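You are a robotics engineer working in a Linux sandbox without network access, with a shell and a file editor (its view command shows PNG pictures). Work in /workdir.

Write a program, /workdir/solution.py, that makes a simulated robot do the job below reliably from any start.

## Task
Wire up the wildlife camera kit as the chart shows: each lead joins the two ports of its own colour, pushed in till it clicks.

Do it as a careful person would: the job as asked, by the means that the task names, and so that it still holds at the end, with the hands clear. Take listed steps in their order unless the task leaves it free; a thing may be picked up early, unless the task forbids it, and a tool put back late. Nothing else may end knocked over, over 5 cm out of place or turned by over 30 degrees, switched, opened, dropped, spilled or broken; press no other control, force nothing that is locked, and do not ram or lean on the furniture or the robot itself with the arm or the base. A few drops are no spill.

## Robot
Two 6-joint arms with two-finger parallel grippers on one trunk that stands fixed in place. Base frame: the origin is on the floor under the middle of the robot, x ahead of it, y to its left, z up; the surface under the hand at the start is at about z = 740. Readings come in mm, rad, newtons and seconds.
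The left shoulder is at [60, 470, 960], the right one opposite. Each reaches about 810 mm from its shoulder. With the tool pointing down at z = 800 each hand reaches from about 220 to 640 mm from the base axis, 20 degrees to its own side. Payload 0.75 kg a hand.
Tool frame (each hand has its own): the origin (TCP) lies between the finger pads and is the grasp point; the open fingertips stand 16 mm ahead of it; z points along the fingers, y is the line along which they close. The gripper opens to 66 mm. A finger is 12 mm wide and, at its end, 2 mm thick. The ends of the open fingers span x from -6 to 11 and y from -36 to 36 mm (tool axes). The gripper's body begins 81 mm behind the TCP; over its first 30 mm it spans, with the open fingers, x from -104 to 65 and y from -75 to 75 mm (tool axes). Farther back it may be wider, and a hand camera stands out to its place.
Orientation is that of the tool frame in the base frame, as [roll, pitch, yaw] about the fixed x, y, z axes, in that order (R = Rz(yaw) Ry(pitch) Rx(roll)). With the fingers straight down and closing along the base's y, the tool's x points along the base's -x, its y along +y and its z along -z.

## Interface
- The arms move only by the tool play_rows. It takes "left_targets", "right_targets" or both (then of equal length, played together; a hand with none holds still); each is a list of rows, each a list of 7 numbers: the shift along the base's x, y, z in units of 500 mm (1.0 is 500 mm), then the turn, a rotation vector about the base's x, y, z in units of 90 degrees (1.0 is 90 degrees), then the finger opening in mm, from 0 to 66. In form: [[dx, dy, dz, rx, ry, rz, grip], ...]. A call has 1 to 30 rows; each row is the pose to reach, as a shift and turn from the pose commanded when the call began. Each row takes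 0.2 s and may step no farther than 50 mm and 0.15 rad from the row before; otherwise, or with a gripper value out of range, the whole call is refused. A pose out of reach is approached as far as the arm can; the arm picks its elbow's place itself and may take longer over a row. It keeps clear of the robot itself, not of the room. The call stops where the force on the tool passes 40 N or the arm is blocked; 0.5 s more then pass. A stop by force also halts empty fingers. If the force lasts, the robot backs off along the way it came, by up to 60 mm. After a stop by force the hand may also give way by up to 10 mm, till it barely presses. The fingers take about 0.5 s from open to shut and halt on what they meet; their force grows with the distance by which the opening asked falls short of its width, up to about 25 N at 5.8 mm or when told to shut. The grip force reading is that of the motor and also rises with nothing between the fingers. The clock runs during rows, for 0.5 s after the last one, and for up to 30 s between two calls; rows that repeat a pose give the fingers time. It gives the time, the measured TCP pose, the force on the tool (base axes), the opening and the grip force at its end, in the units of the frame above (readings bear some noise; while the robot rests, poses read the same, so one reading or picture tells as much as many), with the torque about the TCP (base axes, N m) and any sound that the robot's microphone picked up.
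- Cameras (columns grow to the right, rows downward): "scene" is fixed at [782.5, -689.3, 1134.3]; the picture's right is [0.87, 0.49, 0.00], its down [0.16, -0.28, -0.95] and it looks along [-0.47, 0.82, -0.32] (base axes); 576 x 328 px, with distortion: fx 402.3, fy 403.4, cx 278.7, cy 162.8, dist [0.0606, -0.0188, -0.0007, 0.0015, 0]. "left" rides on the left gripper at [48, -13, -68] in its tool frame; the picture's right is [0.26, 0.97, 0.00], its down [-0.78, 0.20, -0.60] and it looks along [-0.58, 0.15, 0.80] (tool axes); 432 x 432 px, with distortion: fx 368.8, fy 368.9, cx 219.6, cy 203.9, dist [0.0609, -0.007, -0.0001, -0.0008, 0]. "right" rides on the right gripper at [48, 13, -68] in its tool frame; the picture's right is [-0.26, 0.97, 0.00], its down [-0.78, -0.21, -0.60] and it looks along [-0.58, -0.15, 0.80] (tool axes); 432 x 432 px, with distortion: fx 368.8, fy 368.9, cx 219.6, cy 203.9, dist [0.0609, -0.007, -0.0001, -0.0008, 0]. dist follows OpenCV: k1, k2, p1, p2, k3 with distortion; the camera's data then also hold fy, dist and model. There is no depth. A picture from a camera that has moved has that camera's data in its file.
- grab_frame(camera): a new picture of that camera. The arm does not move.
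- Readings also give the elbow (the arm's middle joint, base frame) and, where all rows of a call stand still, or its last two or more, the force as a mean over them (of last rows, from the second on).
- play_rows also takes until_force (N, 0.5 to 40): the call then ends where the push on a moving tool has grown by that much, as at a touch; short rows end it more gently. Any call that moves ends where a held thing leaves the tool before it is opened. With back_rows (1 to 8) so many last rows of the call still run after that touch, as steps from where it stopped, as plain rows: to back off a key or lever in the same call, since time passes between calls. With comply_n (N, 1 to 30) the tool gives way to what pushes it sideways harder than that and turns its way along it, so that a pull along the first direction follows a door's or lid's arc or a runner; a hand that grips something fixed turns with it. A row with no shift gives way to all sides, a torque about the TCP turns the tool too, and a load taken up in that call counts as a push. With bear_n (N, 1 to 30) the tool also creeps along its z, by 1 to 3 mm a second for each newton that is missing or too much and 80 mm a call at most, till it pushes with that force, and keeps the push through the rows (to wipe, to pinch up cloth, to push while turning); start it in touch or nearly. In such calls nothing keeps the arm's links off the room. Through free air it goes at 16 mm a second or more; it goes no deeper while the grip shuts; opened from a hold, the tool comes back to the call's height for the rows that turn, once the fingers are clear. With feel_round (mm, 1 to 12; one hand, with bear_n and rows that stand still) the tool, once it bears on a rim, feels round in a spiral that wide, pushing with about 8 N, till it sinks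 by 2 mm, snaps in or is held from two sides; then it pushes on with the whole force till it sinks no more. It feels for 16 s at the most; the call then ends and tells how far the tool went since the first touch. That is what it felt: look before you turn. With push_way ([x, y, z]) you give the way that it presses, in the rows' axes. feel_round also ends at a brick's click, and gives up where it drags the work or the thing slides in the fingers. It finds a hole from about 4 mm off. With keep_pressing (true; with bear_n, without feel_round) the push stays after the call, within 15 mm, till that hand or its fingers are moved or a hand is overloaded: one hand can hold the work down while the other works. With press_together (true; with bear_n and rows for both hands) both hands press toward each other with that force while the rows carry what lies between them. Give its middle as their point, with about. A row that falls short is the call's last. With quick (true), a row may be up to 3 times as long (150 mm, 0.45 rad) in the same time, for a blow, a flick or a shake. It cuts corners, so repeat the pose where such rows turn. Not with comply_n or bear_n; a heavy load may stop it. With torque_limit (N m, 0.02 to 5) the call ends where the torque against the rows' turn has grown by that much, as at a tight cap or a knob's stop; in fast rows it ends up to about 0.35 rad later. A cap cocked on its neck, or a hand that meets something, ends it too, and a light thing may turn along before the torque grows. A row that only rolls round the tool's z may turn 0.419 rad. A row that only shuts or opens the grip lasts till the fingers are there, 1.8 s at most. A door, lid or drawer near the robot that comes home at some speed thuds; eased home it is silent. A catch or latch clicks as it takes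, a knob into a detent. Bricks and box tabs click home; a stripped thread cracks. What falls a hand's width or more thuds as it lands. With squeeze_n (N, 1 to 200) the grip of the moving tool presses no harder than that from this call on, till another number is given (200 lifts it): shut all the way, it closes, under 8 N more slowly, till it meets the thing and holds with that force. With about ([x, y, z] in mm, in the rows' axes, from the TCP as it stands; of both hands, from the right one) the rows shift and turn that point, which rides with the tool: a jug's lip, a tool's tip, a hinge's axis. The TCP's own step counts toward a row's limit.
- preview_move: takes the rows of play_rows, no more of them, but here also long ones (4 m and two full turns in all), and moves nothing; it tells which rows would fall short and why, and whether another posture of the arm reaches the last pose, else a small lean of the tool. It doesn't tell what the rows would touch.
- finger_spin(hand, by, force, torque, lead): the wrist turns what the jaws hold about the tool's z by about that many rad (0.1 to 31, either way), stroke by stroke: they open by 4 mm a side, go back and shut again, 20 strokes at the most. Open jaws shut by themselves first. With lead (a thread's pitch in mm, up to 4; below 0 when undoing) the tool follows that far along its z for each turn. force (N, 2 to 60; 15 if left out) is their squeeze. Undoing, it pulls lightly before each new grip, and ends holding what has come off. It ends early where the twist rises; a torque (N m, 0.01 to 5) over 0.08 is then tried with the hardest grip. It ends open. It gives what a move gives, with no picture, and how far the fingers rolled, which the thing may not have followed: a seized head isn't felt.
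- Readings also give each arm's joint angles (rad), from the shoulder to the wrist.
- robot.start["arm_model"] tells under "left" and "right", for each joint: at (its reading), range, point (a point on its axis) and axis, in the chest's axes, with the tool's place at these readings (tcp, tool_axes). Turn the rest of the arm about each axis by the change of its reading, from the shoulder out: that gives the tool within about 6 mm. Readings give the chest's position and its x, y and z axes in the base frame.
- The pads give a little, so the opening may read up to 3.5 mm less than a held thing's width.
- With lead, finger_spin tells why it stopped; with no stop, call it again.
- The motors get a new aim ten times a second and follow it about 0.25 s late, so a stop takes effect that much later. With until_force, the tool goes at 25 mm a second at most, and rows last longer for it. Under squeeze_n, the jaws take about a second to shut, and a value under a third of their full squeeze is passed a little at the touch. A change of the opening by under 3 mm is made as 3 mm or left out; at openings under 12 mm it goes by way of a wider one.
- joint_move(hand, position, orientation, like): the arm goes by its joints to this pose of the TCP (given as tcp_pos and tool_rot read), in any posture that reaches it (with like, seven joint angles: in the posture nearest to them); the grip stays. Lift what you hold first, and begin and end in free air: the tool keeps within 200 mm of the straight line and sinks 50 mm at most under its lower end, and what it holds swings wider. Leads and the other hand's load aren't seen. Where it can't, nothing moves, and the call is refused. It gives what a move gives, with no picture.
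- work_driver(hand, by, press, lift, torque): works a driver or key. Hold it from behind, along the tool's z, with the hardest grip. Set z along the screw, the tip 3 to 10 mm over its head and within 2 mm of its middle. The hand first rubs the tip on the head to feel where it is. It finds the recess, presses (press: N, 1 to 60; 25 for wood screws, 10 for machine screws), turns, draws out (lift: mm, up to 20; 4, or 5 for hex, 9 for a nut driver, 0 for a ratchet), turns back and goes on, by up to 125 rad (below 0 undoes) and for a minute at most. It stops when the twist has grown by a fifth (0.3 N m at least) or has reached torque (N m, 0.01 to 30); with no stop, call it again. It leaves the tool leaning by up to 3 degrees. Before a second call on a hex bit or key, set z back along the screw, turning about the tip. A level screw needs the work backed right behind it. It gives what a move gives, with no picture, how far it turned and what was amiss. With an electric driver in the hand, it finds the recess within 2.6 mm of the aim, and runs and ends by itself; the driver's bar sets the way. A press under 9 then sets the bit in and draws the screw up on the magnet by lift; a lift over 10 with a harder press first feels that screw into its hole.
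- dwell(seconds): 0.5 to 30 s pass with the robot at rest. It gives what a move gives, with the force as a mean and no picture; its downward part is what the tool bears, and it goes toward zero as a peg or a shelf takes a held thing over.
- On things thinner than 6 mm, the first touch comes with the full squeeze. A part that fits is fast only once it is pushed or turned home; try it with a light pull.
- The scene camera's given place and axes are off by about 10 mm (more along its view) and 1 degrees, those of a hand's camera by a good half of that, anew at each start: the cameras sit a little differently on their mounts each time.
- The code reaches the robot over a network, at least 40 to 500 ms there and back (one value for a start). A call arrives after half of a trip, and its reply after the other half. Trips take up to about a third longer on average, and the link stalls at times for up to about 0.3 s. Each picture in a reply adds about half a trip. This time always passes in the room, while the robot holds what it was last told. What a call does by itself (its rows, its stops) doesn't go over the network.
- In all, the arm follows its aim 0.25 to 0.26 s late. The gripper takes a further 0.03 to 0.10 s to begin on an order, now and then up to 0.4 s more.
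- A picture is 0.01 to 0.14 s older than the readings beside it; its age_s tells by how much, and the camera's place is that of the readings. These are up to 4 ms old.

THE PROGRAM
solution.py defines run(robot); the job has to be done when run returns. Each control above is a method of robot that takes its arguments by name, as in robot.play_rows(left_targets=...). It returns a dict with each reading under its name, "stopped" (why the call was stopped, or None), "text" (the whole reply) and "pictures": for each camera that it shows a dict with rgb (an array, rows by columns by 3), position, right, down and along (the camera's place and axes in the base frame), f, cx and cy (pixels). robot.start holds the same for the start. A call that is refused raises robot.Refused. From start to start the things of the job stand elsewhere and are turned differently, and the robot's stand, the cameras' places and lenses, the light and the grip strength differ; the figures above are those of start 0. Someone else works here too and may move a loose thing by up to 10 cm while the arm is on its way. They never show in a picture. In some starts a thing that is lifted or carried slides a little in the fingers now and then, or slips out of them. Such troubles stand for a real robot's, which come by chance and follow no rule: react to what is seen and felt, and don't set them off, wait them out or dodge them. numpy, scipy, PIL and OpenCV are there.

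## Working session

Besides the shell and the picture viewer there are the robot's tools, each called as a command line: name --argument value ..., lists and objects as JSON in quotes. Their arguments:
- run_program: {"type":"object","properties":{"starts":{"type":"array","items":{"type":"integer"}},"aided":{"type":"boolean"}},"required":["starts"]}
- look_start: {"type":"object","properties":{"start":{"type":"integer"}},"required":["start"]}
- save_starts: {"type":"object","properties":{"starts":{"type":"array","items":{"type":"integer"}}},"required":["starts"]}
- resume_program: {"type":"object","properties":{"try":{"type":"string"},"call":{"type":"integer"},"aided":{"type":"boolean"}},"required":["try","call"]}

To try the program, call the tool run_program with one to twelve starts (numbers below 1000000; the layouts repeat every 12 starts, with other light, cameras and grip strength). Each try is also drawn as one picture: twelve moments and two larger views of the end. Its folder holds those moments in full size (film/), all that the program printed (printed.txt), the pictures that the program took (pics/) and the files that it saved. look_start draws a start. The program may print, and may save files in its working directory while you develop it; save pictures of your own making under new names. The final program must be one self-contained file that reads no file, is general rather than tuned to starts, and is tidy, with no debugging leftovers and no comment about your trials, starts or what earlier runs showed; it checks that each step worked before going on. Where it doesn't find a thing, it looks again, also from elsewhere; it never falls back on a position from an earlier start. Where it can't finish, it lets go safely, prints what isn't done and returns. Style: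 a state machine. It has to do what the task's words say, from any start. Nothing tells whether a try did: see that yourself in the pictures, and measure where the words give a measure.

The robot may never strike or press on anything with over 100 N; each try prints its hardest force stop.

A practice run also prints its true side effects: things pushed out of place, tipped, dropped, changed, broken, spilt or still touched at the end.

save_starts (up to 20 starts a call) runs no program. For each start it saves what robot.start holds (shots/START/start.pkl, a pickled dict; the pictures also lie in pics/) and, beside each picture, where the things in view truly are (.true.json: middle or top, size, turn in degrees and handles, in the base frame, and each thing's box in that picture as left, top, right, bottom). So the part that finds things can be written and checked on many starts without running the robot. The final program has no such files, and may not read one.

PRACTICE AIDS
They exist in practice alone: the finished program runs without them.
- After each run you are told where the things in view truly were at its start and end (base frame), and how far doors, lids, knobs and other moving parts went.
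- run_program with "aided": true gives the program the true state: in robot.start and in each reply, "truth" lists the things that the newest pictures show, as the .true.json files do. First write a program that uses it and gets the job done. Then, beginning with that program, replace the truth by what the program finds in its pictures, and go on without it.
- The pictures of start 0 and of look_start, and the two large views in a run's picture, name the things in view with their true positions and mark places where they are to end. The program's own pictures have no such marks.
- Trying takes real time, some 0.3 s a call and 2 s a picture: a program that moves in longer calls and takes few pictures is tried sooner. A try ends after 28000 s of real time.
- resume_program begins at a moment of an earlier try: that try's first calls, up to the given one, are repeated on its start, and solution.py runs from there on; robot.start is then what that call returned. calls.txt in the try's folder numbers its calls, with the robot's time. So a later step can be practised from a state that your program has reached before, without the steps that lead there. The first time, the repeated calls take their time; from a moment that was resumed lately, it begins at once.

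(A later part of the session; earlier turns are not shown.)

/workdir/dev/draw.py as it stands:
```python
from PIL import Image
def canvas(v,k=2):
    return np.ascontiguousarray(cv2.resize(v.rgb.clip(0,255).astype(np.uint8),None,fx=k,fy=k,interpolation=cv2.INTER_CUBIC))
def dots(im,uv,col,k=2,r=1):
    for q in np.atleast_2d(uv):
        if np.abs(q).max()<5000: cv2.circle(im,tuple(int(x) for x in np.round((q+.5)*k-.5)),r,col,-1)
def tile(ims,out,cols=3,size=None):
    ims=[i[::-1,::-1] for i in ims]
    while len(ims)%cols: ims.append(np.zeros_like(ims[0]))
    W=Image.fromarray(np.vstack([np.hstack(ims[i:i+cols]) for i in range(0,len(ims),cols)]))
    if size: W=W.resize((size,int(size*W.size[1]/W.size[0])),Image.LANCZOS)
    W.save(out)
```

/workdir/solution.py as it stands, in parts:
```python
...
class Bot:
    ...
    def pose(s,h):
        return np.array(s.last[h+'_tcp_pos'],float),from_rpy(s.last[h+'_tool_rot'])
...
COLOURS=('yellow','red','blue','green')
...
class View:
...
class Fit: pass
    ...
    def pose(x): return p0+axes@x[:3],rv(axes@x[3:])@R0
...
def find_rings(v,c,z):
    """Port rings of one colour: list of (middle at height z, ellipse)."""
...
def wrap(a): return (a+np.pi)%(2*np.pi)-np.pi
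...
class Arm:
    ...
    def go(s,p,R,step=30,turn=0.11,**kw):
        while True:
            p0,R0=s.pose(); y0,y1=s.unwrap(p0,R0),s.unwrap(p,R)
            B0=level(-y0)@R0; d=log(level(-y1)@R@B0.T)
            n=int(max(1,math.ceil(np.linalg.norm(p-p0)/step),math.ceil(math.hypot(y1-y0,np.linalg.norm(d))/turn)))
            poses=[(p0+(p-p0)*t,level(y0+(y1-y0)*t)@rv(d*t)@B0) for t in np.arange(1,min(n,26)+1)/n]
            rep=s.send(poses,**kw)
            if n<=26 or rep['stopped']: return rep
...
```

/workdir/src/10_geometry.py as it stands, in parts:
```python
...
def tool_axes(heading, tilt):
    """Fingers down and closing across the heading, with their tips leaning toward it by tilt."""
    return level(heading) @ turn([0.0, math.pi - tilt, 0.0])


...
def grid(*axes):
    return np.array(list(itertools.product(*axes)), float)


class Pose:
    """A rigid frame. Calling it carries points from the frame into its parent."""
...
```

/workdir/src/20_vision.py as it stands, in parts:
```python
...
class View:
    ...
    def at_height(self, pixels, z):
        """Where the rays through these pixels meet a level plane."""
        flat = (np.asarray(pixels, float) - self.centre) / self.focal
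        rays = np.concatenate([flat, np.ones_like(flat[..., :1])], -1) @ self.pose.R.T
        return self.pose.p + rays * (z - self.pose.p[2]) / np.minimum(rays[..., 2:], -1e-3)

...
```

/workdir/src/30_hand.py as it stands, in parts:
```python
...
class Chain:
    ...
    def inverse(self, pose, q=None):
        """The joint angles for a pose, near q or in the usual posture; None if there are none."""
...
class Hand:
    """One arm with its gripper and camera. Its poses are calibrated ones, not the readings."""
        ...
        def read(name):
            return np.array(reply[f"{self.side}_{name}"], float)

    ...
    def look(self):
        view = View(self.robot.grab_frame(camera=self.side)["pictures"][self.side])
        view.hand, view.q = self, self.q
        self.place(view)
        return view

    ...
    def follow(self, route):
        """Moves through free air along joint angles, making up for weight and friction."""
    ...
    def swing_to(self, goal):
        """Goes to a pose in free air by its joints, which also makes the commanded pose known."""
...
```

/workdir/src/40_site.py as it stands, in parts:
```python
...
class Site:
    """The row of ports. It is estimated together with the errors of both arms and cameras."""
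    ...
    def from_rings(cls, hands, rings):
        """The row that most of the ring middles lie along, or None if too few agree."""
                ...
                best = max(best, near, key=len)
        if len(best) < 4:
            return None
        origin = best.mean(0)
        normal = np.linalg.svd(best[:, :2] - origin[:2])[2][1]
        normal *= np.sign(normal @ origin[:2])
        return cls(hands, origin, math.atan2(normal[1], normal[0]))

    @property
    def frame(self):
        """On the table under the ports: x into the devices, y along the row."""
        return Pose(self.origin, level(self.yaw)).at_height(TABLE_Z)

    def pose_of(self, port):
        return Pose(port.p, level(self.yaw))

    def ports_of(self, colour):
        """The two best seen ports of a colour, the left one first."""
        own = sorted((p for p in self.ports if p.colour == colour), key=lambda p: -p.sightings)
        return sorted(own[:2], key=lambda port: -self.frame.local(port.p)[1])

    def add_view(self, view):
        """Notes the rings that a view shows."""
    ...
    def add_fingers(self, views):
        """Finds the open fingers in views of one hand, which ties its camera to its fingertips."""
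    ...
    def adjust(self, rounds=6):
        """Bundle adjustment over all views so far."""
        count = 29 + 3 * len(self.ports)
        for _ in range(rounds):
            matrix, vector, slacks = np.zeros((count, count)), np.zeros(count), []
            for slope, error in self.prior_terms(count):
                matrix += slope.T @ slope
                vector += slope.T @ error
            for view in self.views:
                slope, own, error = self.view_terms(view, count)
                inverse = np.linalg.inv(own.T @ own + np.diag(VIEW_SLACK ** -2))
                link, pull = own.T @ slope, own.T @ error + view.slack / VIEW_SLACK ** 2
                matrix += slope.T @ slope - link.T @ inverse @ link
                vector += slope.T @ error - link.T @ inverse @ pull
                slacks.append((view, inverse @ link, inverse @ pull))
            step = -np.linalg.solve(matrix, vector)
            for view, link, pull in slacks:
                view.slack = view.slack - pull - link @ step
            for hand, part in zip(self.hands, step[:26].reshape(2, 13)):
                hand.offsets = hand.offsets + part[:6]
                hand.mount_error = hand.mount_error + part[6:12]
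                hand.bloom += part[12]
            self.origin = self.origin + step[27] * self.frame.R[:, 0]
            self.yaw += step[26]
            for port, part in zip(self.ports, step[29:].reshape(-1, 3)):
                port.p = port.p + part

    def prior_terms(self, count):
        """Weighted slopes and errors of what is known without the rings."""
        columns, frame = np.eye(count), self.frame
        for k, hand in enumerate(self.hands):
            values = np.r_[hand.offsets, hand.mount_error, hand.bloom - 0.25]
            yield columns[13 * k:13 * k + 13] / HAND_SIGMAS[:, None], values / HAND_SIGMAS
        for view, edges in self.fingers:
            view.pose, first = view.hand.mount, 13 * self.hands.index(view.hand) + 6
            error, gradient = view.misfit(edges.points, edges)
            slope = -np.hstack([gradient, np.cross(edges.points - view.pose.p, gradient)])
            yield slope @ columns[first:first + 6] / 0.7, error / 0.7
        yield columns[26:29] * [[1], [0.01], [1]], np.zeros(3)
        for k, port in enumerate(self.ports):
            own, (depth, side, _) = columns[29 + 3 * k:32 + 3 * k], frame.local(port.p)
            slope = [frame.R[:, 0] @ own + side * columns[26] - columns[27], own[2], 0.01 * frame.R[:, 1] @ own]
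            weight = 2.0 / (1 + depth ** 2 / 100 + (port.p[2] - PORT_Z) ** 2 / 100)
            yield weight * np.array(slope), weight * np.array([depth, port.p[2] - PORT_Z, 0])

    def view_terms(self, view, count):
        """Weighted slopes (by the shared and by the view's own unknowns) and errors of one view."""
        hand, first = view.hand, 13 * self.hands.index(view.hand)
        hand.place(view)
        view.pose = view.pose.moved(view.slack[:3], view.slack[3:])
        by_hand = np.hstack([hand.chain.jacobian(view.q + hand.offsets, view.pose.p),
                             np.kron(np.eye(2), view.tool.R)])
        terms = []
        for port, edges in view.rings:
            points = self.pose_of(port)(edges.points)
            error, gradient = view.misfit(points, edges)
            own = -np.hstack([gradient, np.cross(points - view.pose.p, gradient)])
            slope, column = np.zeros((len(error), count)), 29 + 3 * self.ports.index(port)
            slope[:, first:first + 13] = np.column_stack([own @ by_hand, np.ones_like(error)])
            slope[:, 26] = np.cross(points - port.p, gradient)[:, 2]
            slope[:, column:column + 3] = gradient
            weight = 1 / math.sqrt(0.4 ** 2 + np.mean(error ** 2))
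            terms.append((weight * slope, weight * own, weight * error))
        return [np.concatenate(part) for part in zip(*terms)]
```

```bash
cd /workdir && python3 - <<'E'
s=open('src/40_site.py').read()
s=s.replace("count = 29 + 3 *","count = 28 + 3 *").replace("step[29:]","step[28:]").replace("yield columns[26:29] * [[1], [0.01], [1]], np.zeros(3)","yield columns[26:28] * [[1], [0.01]], np.zeros(2)").replace("columns[29 + 3 * k:32 + 3 * k]","columns[28 + 3 * k:31 + 3 * k]").replace("29 + 3 * self.ports.index","28 + 3 * self.ports.index")
open('src/40_site.py','w').write(s)
E
cat > src/50_room.py <<'E'
# --------------------------------------------------------------------------------- clearance

PLATE_X, PLATE_Z = 180.0, 833.0  # front edge and top of the plate that carries the arms
DEVICE_HEIGHT = {"yellow": 115.0, "red": 80.0, "blue": 120.0, "green": 140.0}
RECORDER_HEIGHT = 70.0


def hand_points(opening):
    """Points on the outside of a hand, in the tool frame."""
    half = opening / 2
    return np.concatenate([
        grid((-2, 9), (-half - 2, half + 2), [16]),
        grid((-18, 18), (-half - 20, half + 20), [-30]),
        grid((-35, 0, 35), (-75, -40, 0, 40, 75), (-81, -111)),
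        grid((42, 66), (-26, 26), (-62, -90)),
        grid((-104, -60), (-30, 30), (-95, -150)),
        grid((-40, 40), (-40, 40), [-HAND_LENGTH])])


def clearance(site, tool, opening):
    """How far a hand is from the devices, the chart behind them and the robot's own plate."""
    points = tool(hand_points(opening))
    local = site.frame.local(points)
    gaps = [np.maximum(points[:, 0] - PLATE_X, points[:, 2] - PLATE_Z),
            np.maximum(130 - local[:, 0], local[:, 2] - 280)]
    if not site.complete:
        gaps.append(np.maximum(-local[:, 0] - 30, local[:, 2] - max(DEVICE_HEIGHT.values())))
    for port in site.ports:
        side = site.frame.local(port.p)[1]
        in_recorder = any(0 < np.linalg.norm(port.p - other.p) < 70 for other in site.ports)
        top = RECORDER_HEIGHT if in_recorder else DEVICE_HEIGHT[port.colour]
        front = np.where((local[:, 2] > 55) & (not in_recorder), -12, 0)
        gaps.append(np.max([front - local[:, 0], np.abs(local[:, 1] - side) - 50, local[:, 2] - top], 0))
    return np.min(gaps)


def viewpoint(site, hand, aim, distance, postures):
    """The first pose, out of (heading, tilt) pairs, from which a hand can look at a point."""
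    for heading, tilt in postures:
        tool = Pose(R=tool_axes(heading, tilt))
        camera = tool @ hand.mount
        tool.p = aim - camera([0, 0, distance])
        sight = aim + np.linspace(0, 1, 20)[:, None] * (tool(camera.p @ tool.R) - aim)
        open_view = (np.maximum(sight[:, 0] - PLATE_X, sight[:, 2] - PLATE_Z) > 25).all()
        if open_view and clearance(site, tool, 66) > 25 and hand.chain.inverse(tool) is not None:
            return tool
    return None


E
python3 - <<'E'
s=open('/workdir/src/40_site.py').read()
s=s.replace('''    def pose_of(self, port):''','''    @property
    def complete(self):
        return all(len(self.ports_of(colour)) == 2 for colour in COLOURS)

    def pose_of(self, port):''')
open('/workdir/src/40_site.py','w').write(s)
E
cat > src/60_job.py <<'E'
# --------------------------------------------------------------------------------- the job

CRUISE_Z = 910.0


class Job:
    def __init__(self, robot):
        self.robot = robot
        self.hands = [Hand(robot, side) for side in SIDES]
        self.site = None
        self.active = None

    def rest_pose(self, hand):
        return Pose([260, math.copysign(450, hand.chain.points[0, 1]), 1050], tool_axes(0, 0))

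    def use(self, hand):
        """Makes room for one hand by taking the other to its rest."""
        if self.active is hand:
            return
        if self.active:
            self.rise(self.active, 960)
            self.active.swing_to(self.rest_pose(self.active))
        self.active = hand

    def rise(self, hand, z):
        if hand.pose.p[2] < z - 5:
            hand.go(hand.pose.at_height(z))

    def free_route(self, hand, goals, margin):
        route = [hand.q + hand.offsets]
        for goal in goals:
            leg = hand.route(goal, route[-1])
            if leg is None:
                return None
            route += leg
        room = [clearance(self.site, hand.chain.pose(q), hand.opening) for q in route]
        return route[1:] if min(room) >= min(margin, room[0] - 1, room[-1] - 1) else None

    def travel(self, hand, goal):
        """Takes an empty hand to a pose, over the devices if the straight way is not free."""
        self.use(hand)
        now = hand.pose
        top = max(CRUISE_Z, now.p[2], goal.p[2])
        for goals in ([goal], [now.at_height(top), goal.at_height(top), goal]):
            route = self.free_route(hand, goals, 15)
            if route:
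                return hand.follow(route)
        self.rise(hand, 950)
        hand.swing_to(goal.at_height(max(950, goal.p[2])))
        return hand.go(goal)

    def find_row(self):
        rings = []
        self.first_views = {hand: [] for hand in self.hands}
        for x, y, heading, tilt in ((300, 190, -0.6, 0.1), (290, 190, 0.1, 0.0), (260, 250, 0.7, -0.1),
                                    (330, 300, -0.9, 0.3), (240, 150, 0.0, 0.3)):
            for hand, sign in zip(self.hands, (1, -1)):
                hand.swing_to(Pose([x, sign * y, 1000], tool_axes(sign * heading, tilt)))
                view = hand.look()
                self.first_views[hand].append(view)
                rings += [ring for colour in COLOURS for ring in find_rings(view, colour)]
            self.site = Site.from_rings(self.hands, rings)
            if self.site and len(self.first_views[self.hands[0]]) >= 2:
                break
        for hand in self.hands:
            hand.swing_to(self.rest_pose(hand))
            for view in self.first_views[hand]:
                self.site.add_view(view)
        self.site.adjust()

    def calibrate(self):
        site = self.site
        postures = itertools.cycle(((0.5, 0.45, 210), (-0.5, 0.05, 240), (0.0, 0.3, 170),
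                                    (0.6, 0.0, 230), (-0.55, 0.45, 200)))
        for hand, sign in zip(self.hands, (1, -1)):
            views = self.first_views[hand]
            for side in sign * np.arange(-540, 541, 90):
                aim = site.frame([0, side, PORT_Z - TABLE_Z])
                if min(np.linalg.norm(port.p - aim) for port in site.ports) > (70 if site.complete else 170):
                    continue
                swing, tilt, distance = next(postures)
                tool = viewpoint(site, hand, aim, distance, [
                    (site.yaw + s, t) for t in (tilt, 0.25, 0.0, 0.5) for s in (swing, 0, -swing)])
                if tool:
                    self.travel(hand, tool)
                    views.append(hand.look())
                    site.add_view(views[-1])
                    site.adjust(3)
            print(hand.side, len(views), site.add_fingers(views))
            site.adjust()

    def overview(self):
        site = self.site
        middle = site.frame.local(np.mean([port.p for port in site.ports], 0))[1]
        views = []
        for side in middle + np.arange(-320, 321, 160):
            aim = site.frame([-125, side, 0])
            aim[0] = max(aim[0], PLATE_X + 70)
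            for hand in sorted(self.hands, key=lambda h: np.linalg.norm(h.chain.points[1] - aim)):
                tool = viewpoint(site, hand, aim, 320, [
                    (site.yaw + s, t) for t in (-0.35, -0.15, 0.05) for s in (0, 0.6, -0.6, 1.2, -1.2)])
                if tool:
                    self.travel(hand, tool)
                    views.append(hand.look())
                    break
        return views


E
cat > dev/wrap.py <<'E'
# ---- development wrapper
import pickle, time, traceback, sys
np.set_printoptions(suppress=True, precision=1, linewidth=200)
class Recorder:
    def __init__(s, robot):
        s.r = robot; s.start = robot.start; s.Refused = robot.Refused; s.rec = [('start', {}, dict(robot.start))]; s.truth = robot.start.get('truth'); s.n = 0
    def __getattr__(s, name):
        f = getattr(s.r, name)
        def call(**kw):
            rep = f(**kw); s.n += 1; s.rec.append((name, kw, dict(rep))); s.last = rep
            if rep.get('truth'): s.truth = rep['truth']
            if name != 'preview_move':
                extra = [l for l in rep['text'].split('\n') if l and not l.startswith(('time_s', 'left_', 'right_', 'chest', 'left joints', 'right joints', 'taken'))]
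                if extra and name != 'grab_frame': print(f'  [{s.n} {name}]', ' | '.join(extra)[:420])
            return rep
        return call
    def save(s): pickle.dump(s.rec, open('rec.pkl', 'wb'))
def report(job):
    site = job.site
    print('yaw %.2f' % math.degrees(site.yaw), ' '.join(f"{p.colour[0]}{p.p}x{p.sightings}" for p in sorted(site.ports, key=lambda p: -site.frame.local(p.p)[1])))
    for h in job.hands: print(h.side, 'off', h.offsets * 1e3, 'mnt', h.mount_error[:3], h.mount_error[3:] * 1e3, 'bloom %.2f' % h.bloom, 'slack', np.sqrt(np.mean([v.slack ** 2 for v in site.views if v.hand is h], 0)) * [1, 1, 1, 1e3, 1e3, 1e3])
def strip(job):
    for v in job.site.views + [f[0] for f in job.site.fingers]: v.rgb = v.hsv = None
    job.first_views = None
def freeze(job, name):
    import types
    class P(pickle.Pickler):
        def persistent_id(s, o):
            if isinstance(o, Recorder): return 'robot'
            if isinstance(o, type) and globals().get(o.__name__) is o and o.__module__ == __name__: return 'cls:' + o.__name__
            if isinstance(o, View): return None
    with open(name, 'wb') as f: P(f).dump(job)
def thaw(name, robot=None):
    class U(pickle.Unpickler):
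        def persistent_load(s, k): return robot if k == 'robot' else globals()[k[4:]]
    return U(open(name, 'rb')).load()
View.__getstate__ = lambda s: {k: v for k, v in s.__dict__.items() if k not in ('rgb', 'hsv')}
def run(robot):
    robot = Recorder(robot); t = time.time()
    try: experiment(robot)
    except Exception: traceback.print_exc(file=sys.stdout)
    robot.save(); print('calls', robot.n, 'real %.0f s' % (time.time() - t), 'cpu %.0f' % time.process_time())
E
cat > build.py <<'E'
import sys,glob
parts=sorted(glob.glob('/workdir/src/*.py'))+(['/workdir/dev/wrap.py','/workdir/dev/'+sys.argv[1]+'.py'] if len(sys.argv)>1 else [])
open('/workdir/solution.py','w').write(''.join(open(p).read() for p in parts).rstrip()+'\n')
E
cat > dev/lib.py <<'E'
import glob
for f in sorted(glob.glob('/workdir/src/*.py'))+['/workdir/dev/wrap.py','/workdir/dev/draw.py']: exec(compile(open(f).read(),f,'exec'))
E
cat > dev/e5.py <<'E'
def experiment(robot):
    job = Job(robot); job.find_row(); report(job); job.calibrate(); report(job); print('call', robot.n)
    job.seen = job.overview(); print(len(job.seen), 'overview; call', robot.n); freeze(job, 'job.pkl')
E
python3 build.py e5 && python3 -c "import solution"
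```

```text
(no output)
```

run_program --starts '[0]' --aided true

```text
start 0: the program ran to its end; ended at 77 s after 48 calls; force stops 0; side effects: none; picture: runs/008_start0/film.png
truly, at the start (base frame, mm): blue lead middle [337.0, -89.0, 744.0]; blue plug middle [224.0, 20.0, 747.0], turned -47.0 degrees; blue plug middle [450.0, -197.0, 747.0], turned -44.0 degrees; yellow lead middle [371.0, -44.0, 743.0]; yellow plug middle [228.0, 116.0, 747.0], turned -55.0 degrees; yellow plug middle [515.0, -204.0, 747.0], turned -48.0 degrees; red lead middle [365.0, 113.0, 744.0]; red plug middle [258.0, 239.0, 747.0], turned -53.0 degrees; red plug middle [474.0, -10.0, 747.0], turned -56.0 degrees; green lead middle [497.0, 3.0, 743.0]; green plug middle [363.0, 161.0, 747.0], turned -58.0 degrees; green plug middle [638.0, -149.0, 747.0], turned -50.0 degrees; wiring chart middle [641.0, 300.0, 873.0], turned -34.0 degrees
truly, at the end (base frame, mm): blue lead middle [337.0, -89.0, 744.0]; blue plug middle [224.0, 20.0, 747.0], turned -47.0 degrees; blue plug middle [450.0, -197.0, 747.0], turned -44.0 degrees; yellow lead middle [371.0, -44.0, 743.0]; yellow plug middle [228.0, 116.0, 747.0], turned -55.0 degrees; yellow plug middle [515.0, -204.0, 747.0], turned -48.0 degrees; red lead middle [365.0, 113.0, 744.0]; red plug middle [258.0, 239.0, 747.0], turned -53.0 degrees; red plug middle [474.0, -10.0, 747.0], turned -56.0 degrees; green lead middle [497.0, 3.0, 743.0]; green plug middle [363.0, 161.0, 747.0], turned -58.0 degrees; green plug middle [638.0, -149.0, 747.0], turned -50.0 degrees
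yaw 46.87 r[320.8 227.8 776. ]x1 y[400.8 153.3 776. ]x1 b[593.3 -27.3 776. ]x1 g[ 686.4 -114.4  776. ]x1
left off [ -1.9   1.7   3.4 -21.2  13.9   7.6] mnt [-0.3  0.2 -0.4] [-1.6 -0.7 -0.5] bloom 0.23 slack [0.  0.  0.  0.5 0.2 0.1]
right off [ -0.8   0.7   0.1  -2.1 -27.2   5.2] mnt [ 0.7 -0.1  3.7] [-0.4 -1.7  0.4] bloom 0.36 slack [0.  0.  0.3 0.4 0.4 0.1]
left 7 True
right 8 True
yaw 45.35 y[235.9 306.  776. ]x1 r[324.7 218.1 776.2]x4 y[400.3 143.9 775.8]x4 r[433.  111.4 776. ]x3 b[465.3  79.4 776.1]x4 g[498.3  47.  775.9]x2 b[577.  -31.1 776.1]x3 g[ 666.6 -119.2  775.9]x4
left off [ -4.9   5.2  -2.4 -14.    1.7 -23.7] mnt [-5.8  0.6  9.8] [-4.2  3.5  3.5] bloom 0.10 slack [0.8 1.2 0.4 1.  1.2 1.7]
right off [  9.1   6.   -4.9   0.6 -31.3  43.4] mnt [8.5 9.3 8.5] [ 8.4  0.8 -1.2] bloom 0.21 slack [1.  0.7 0.8 0.9 0.9 1. ]
call 36
5 overview; call 48
calls 48 real 47 s cpu 4
```

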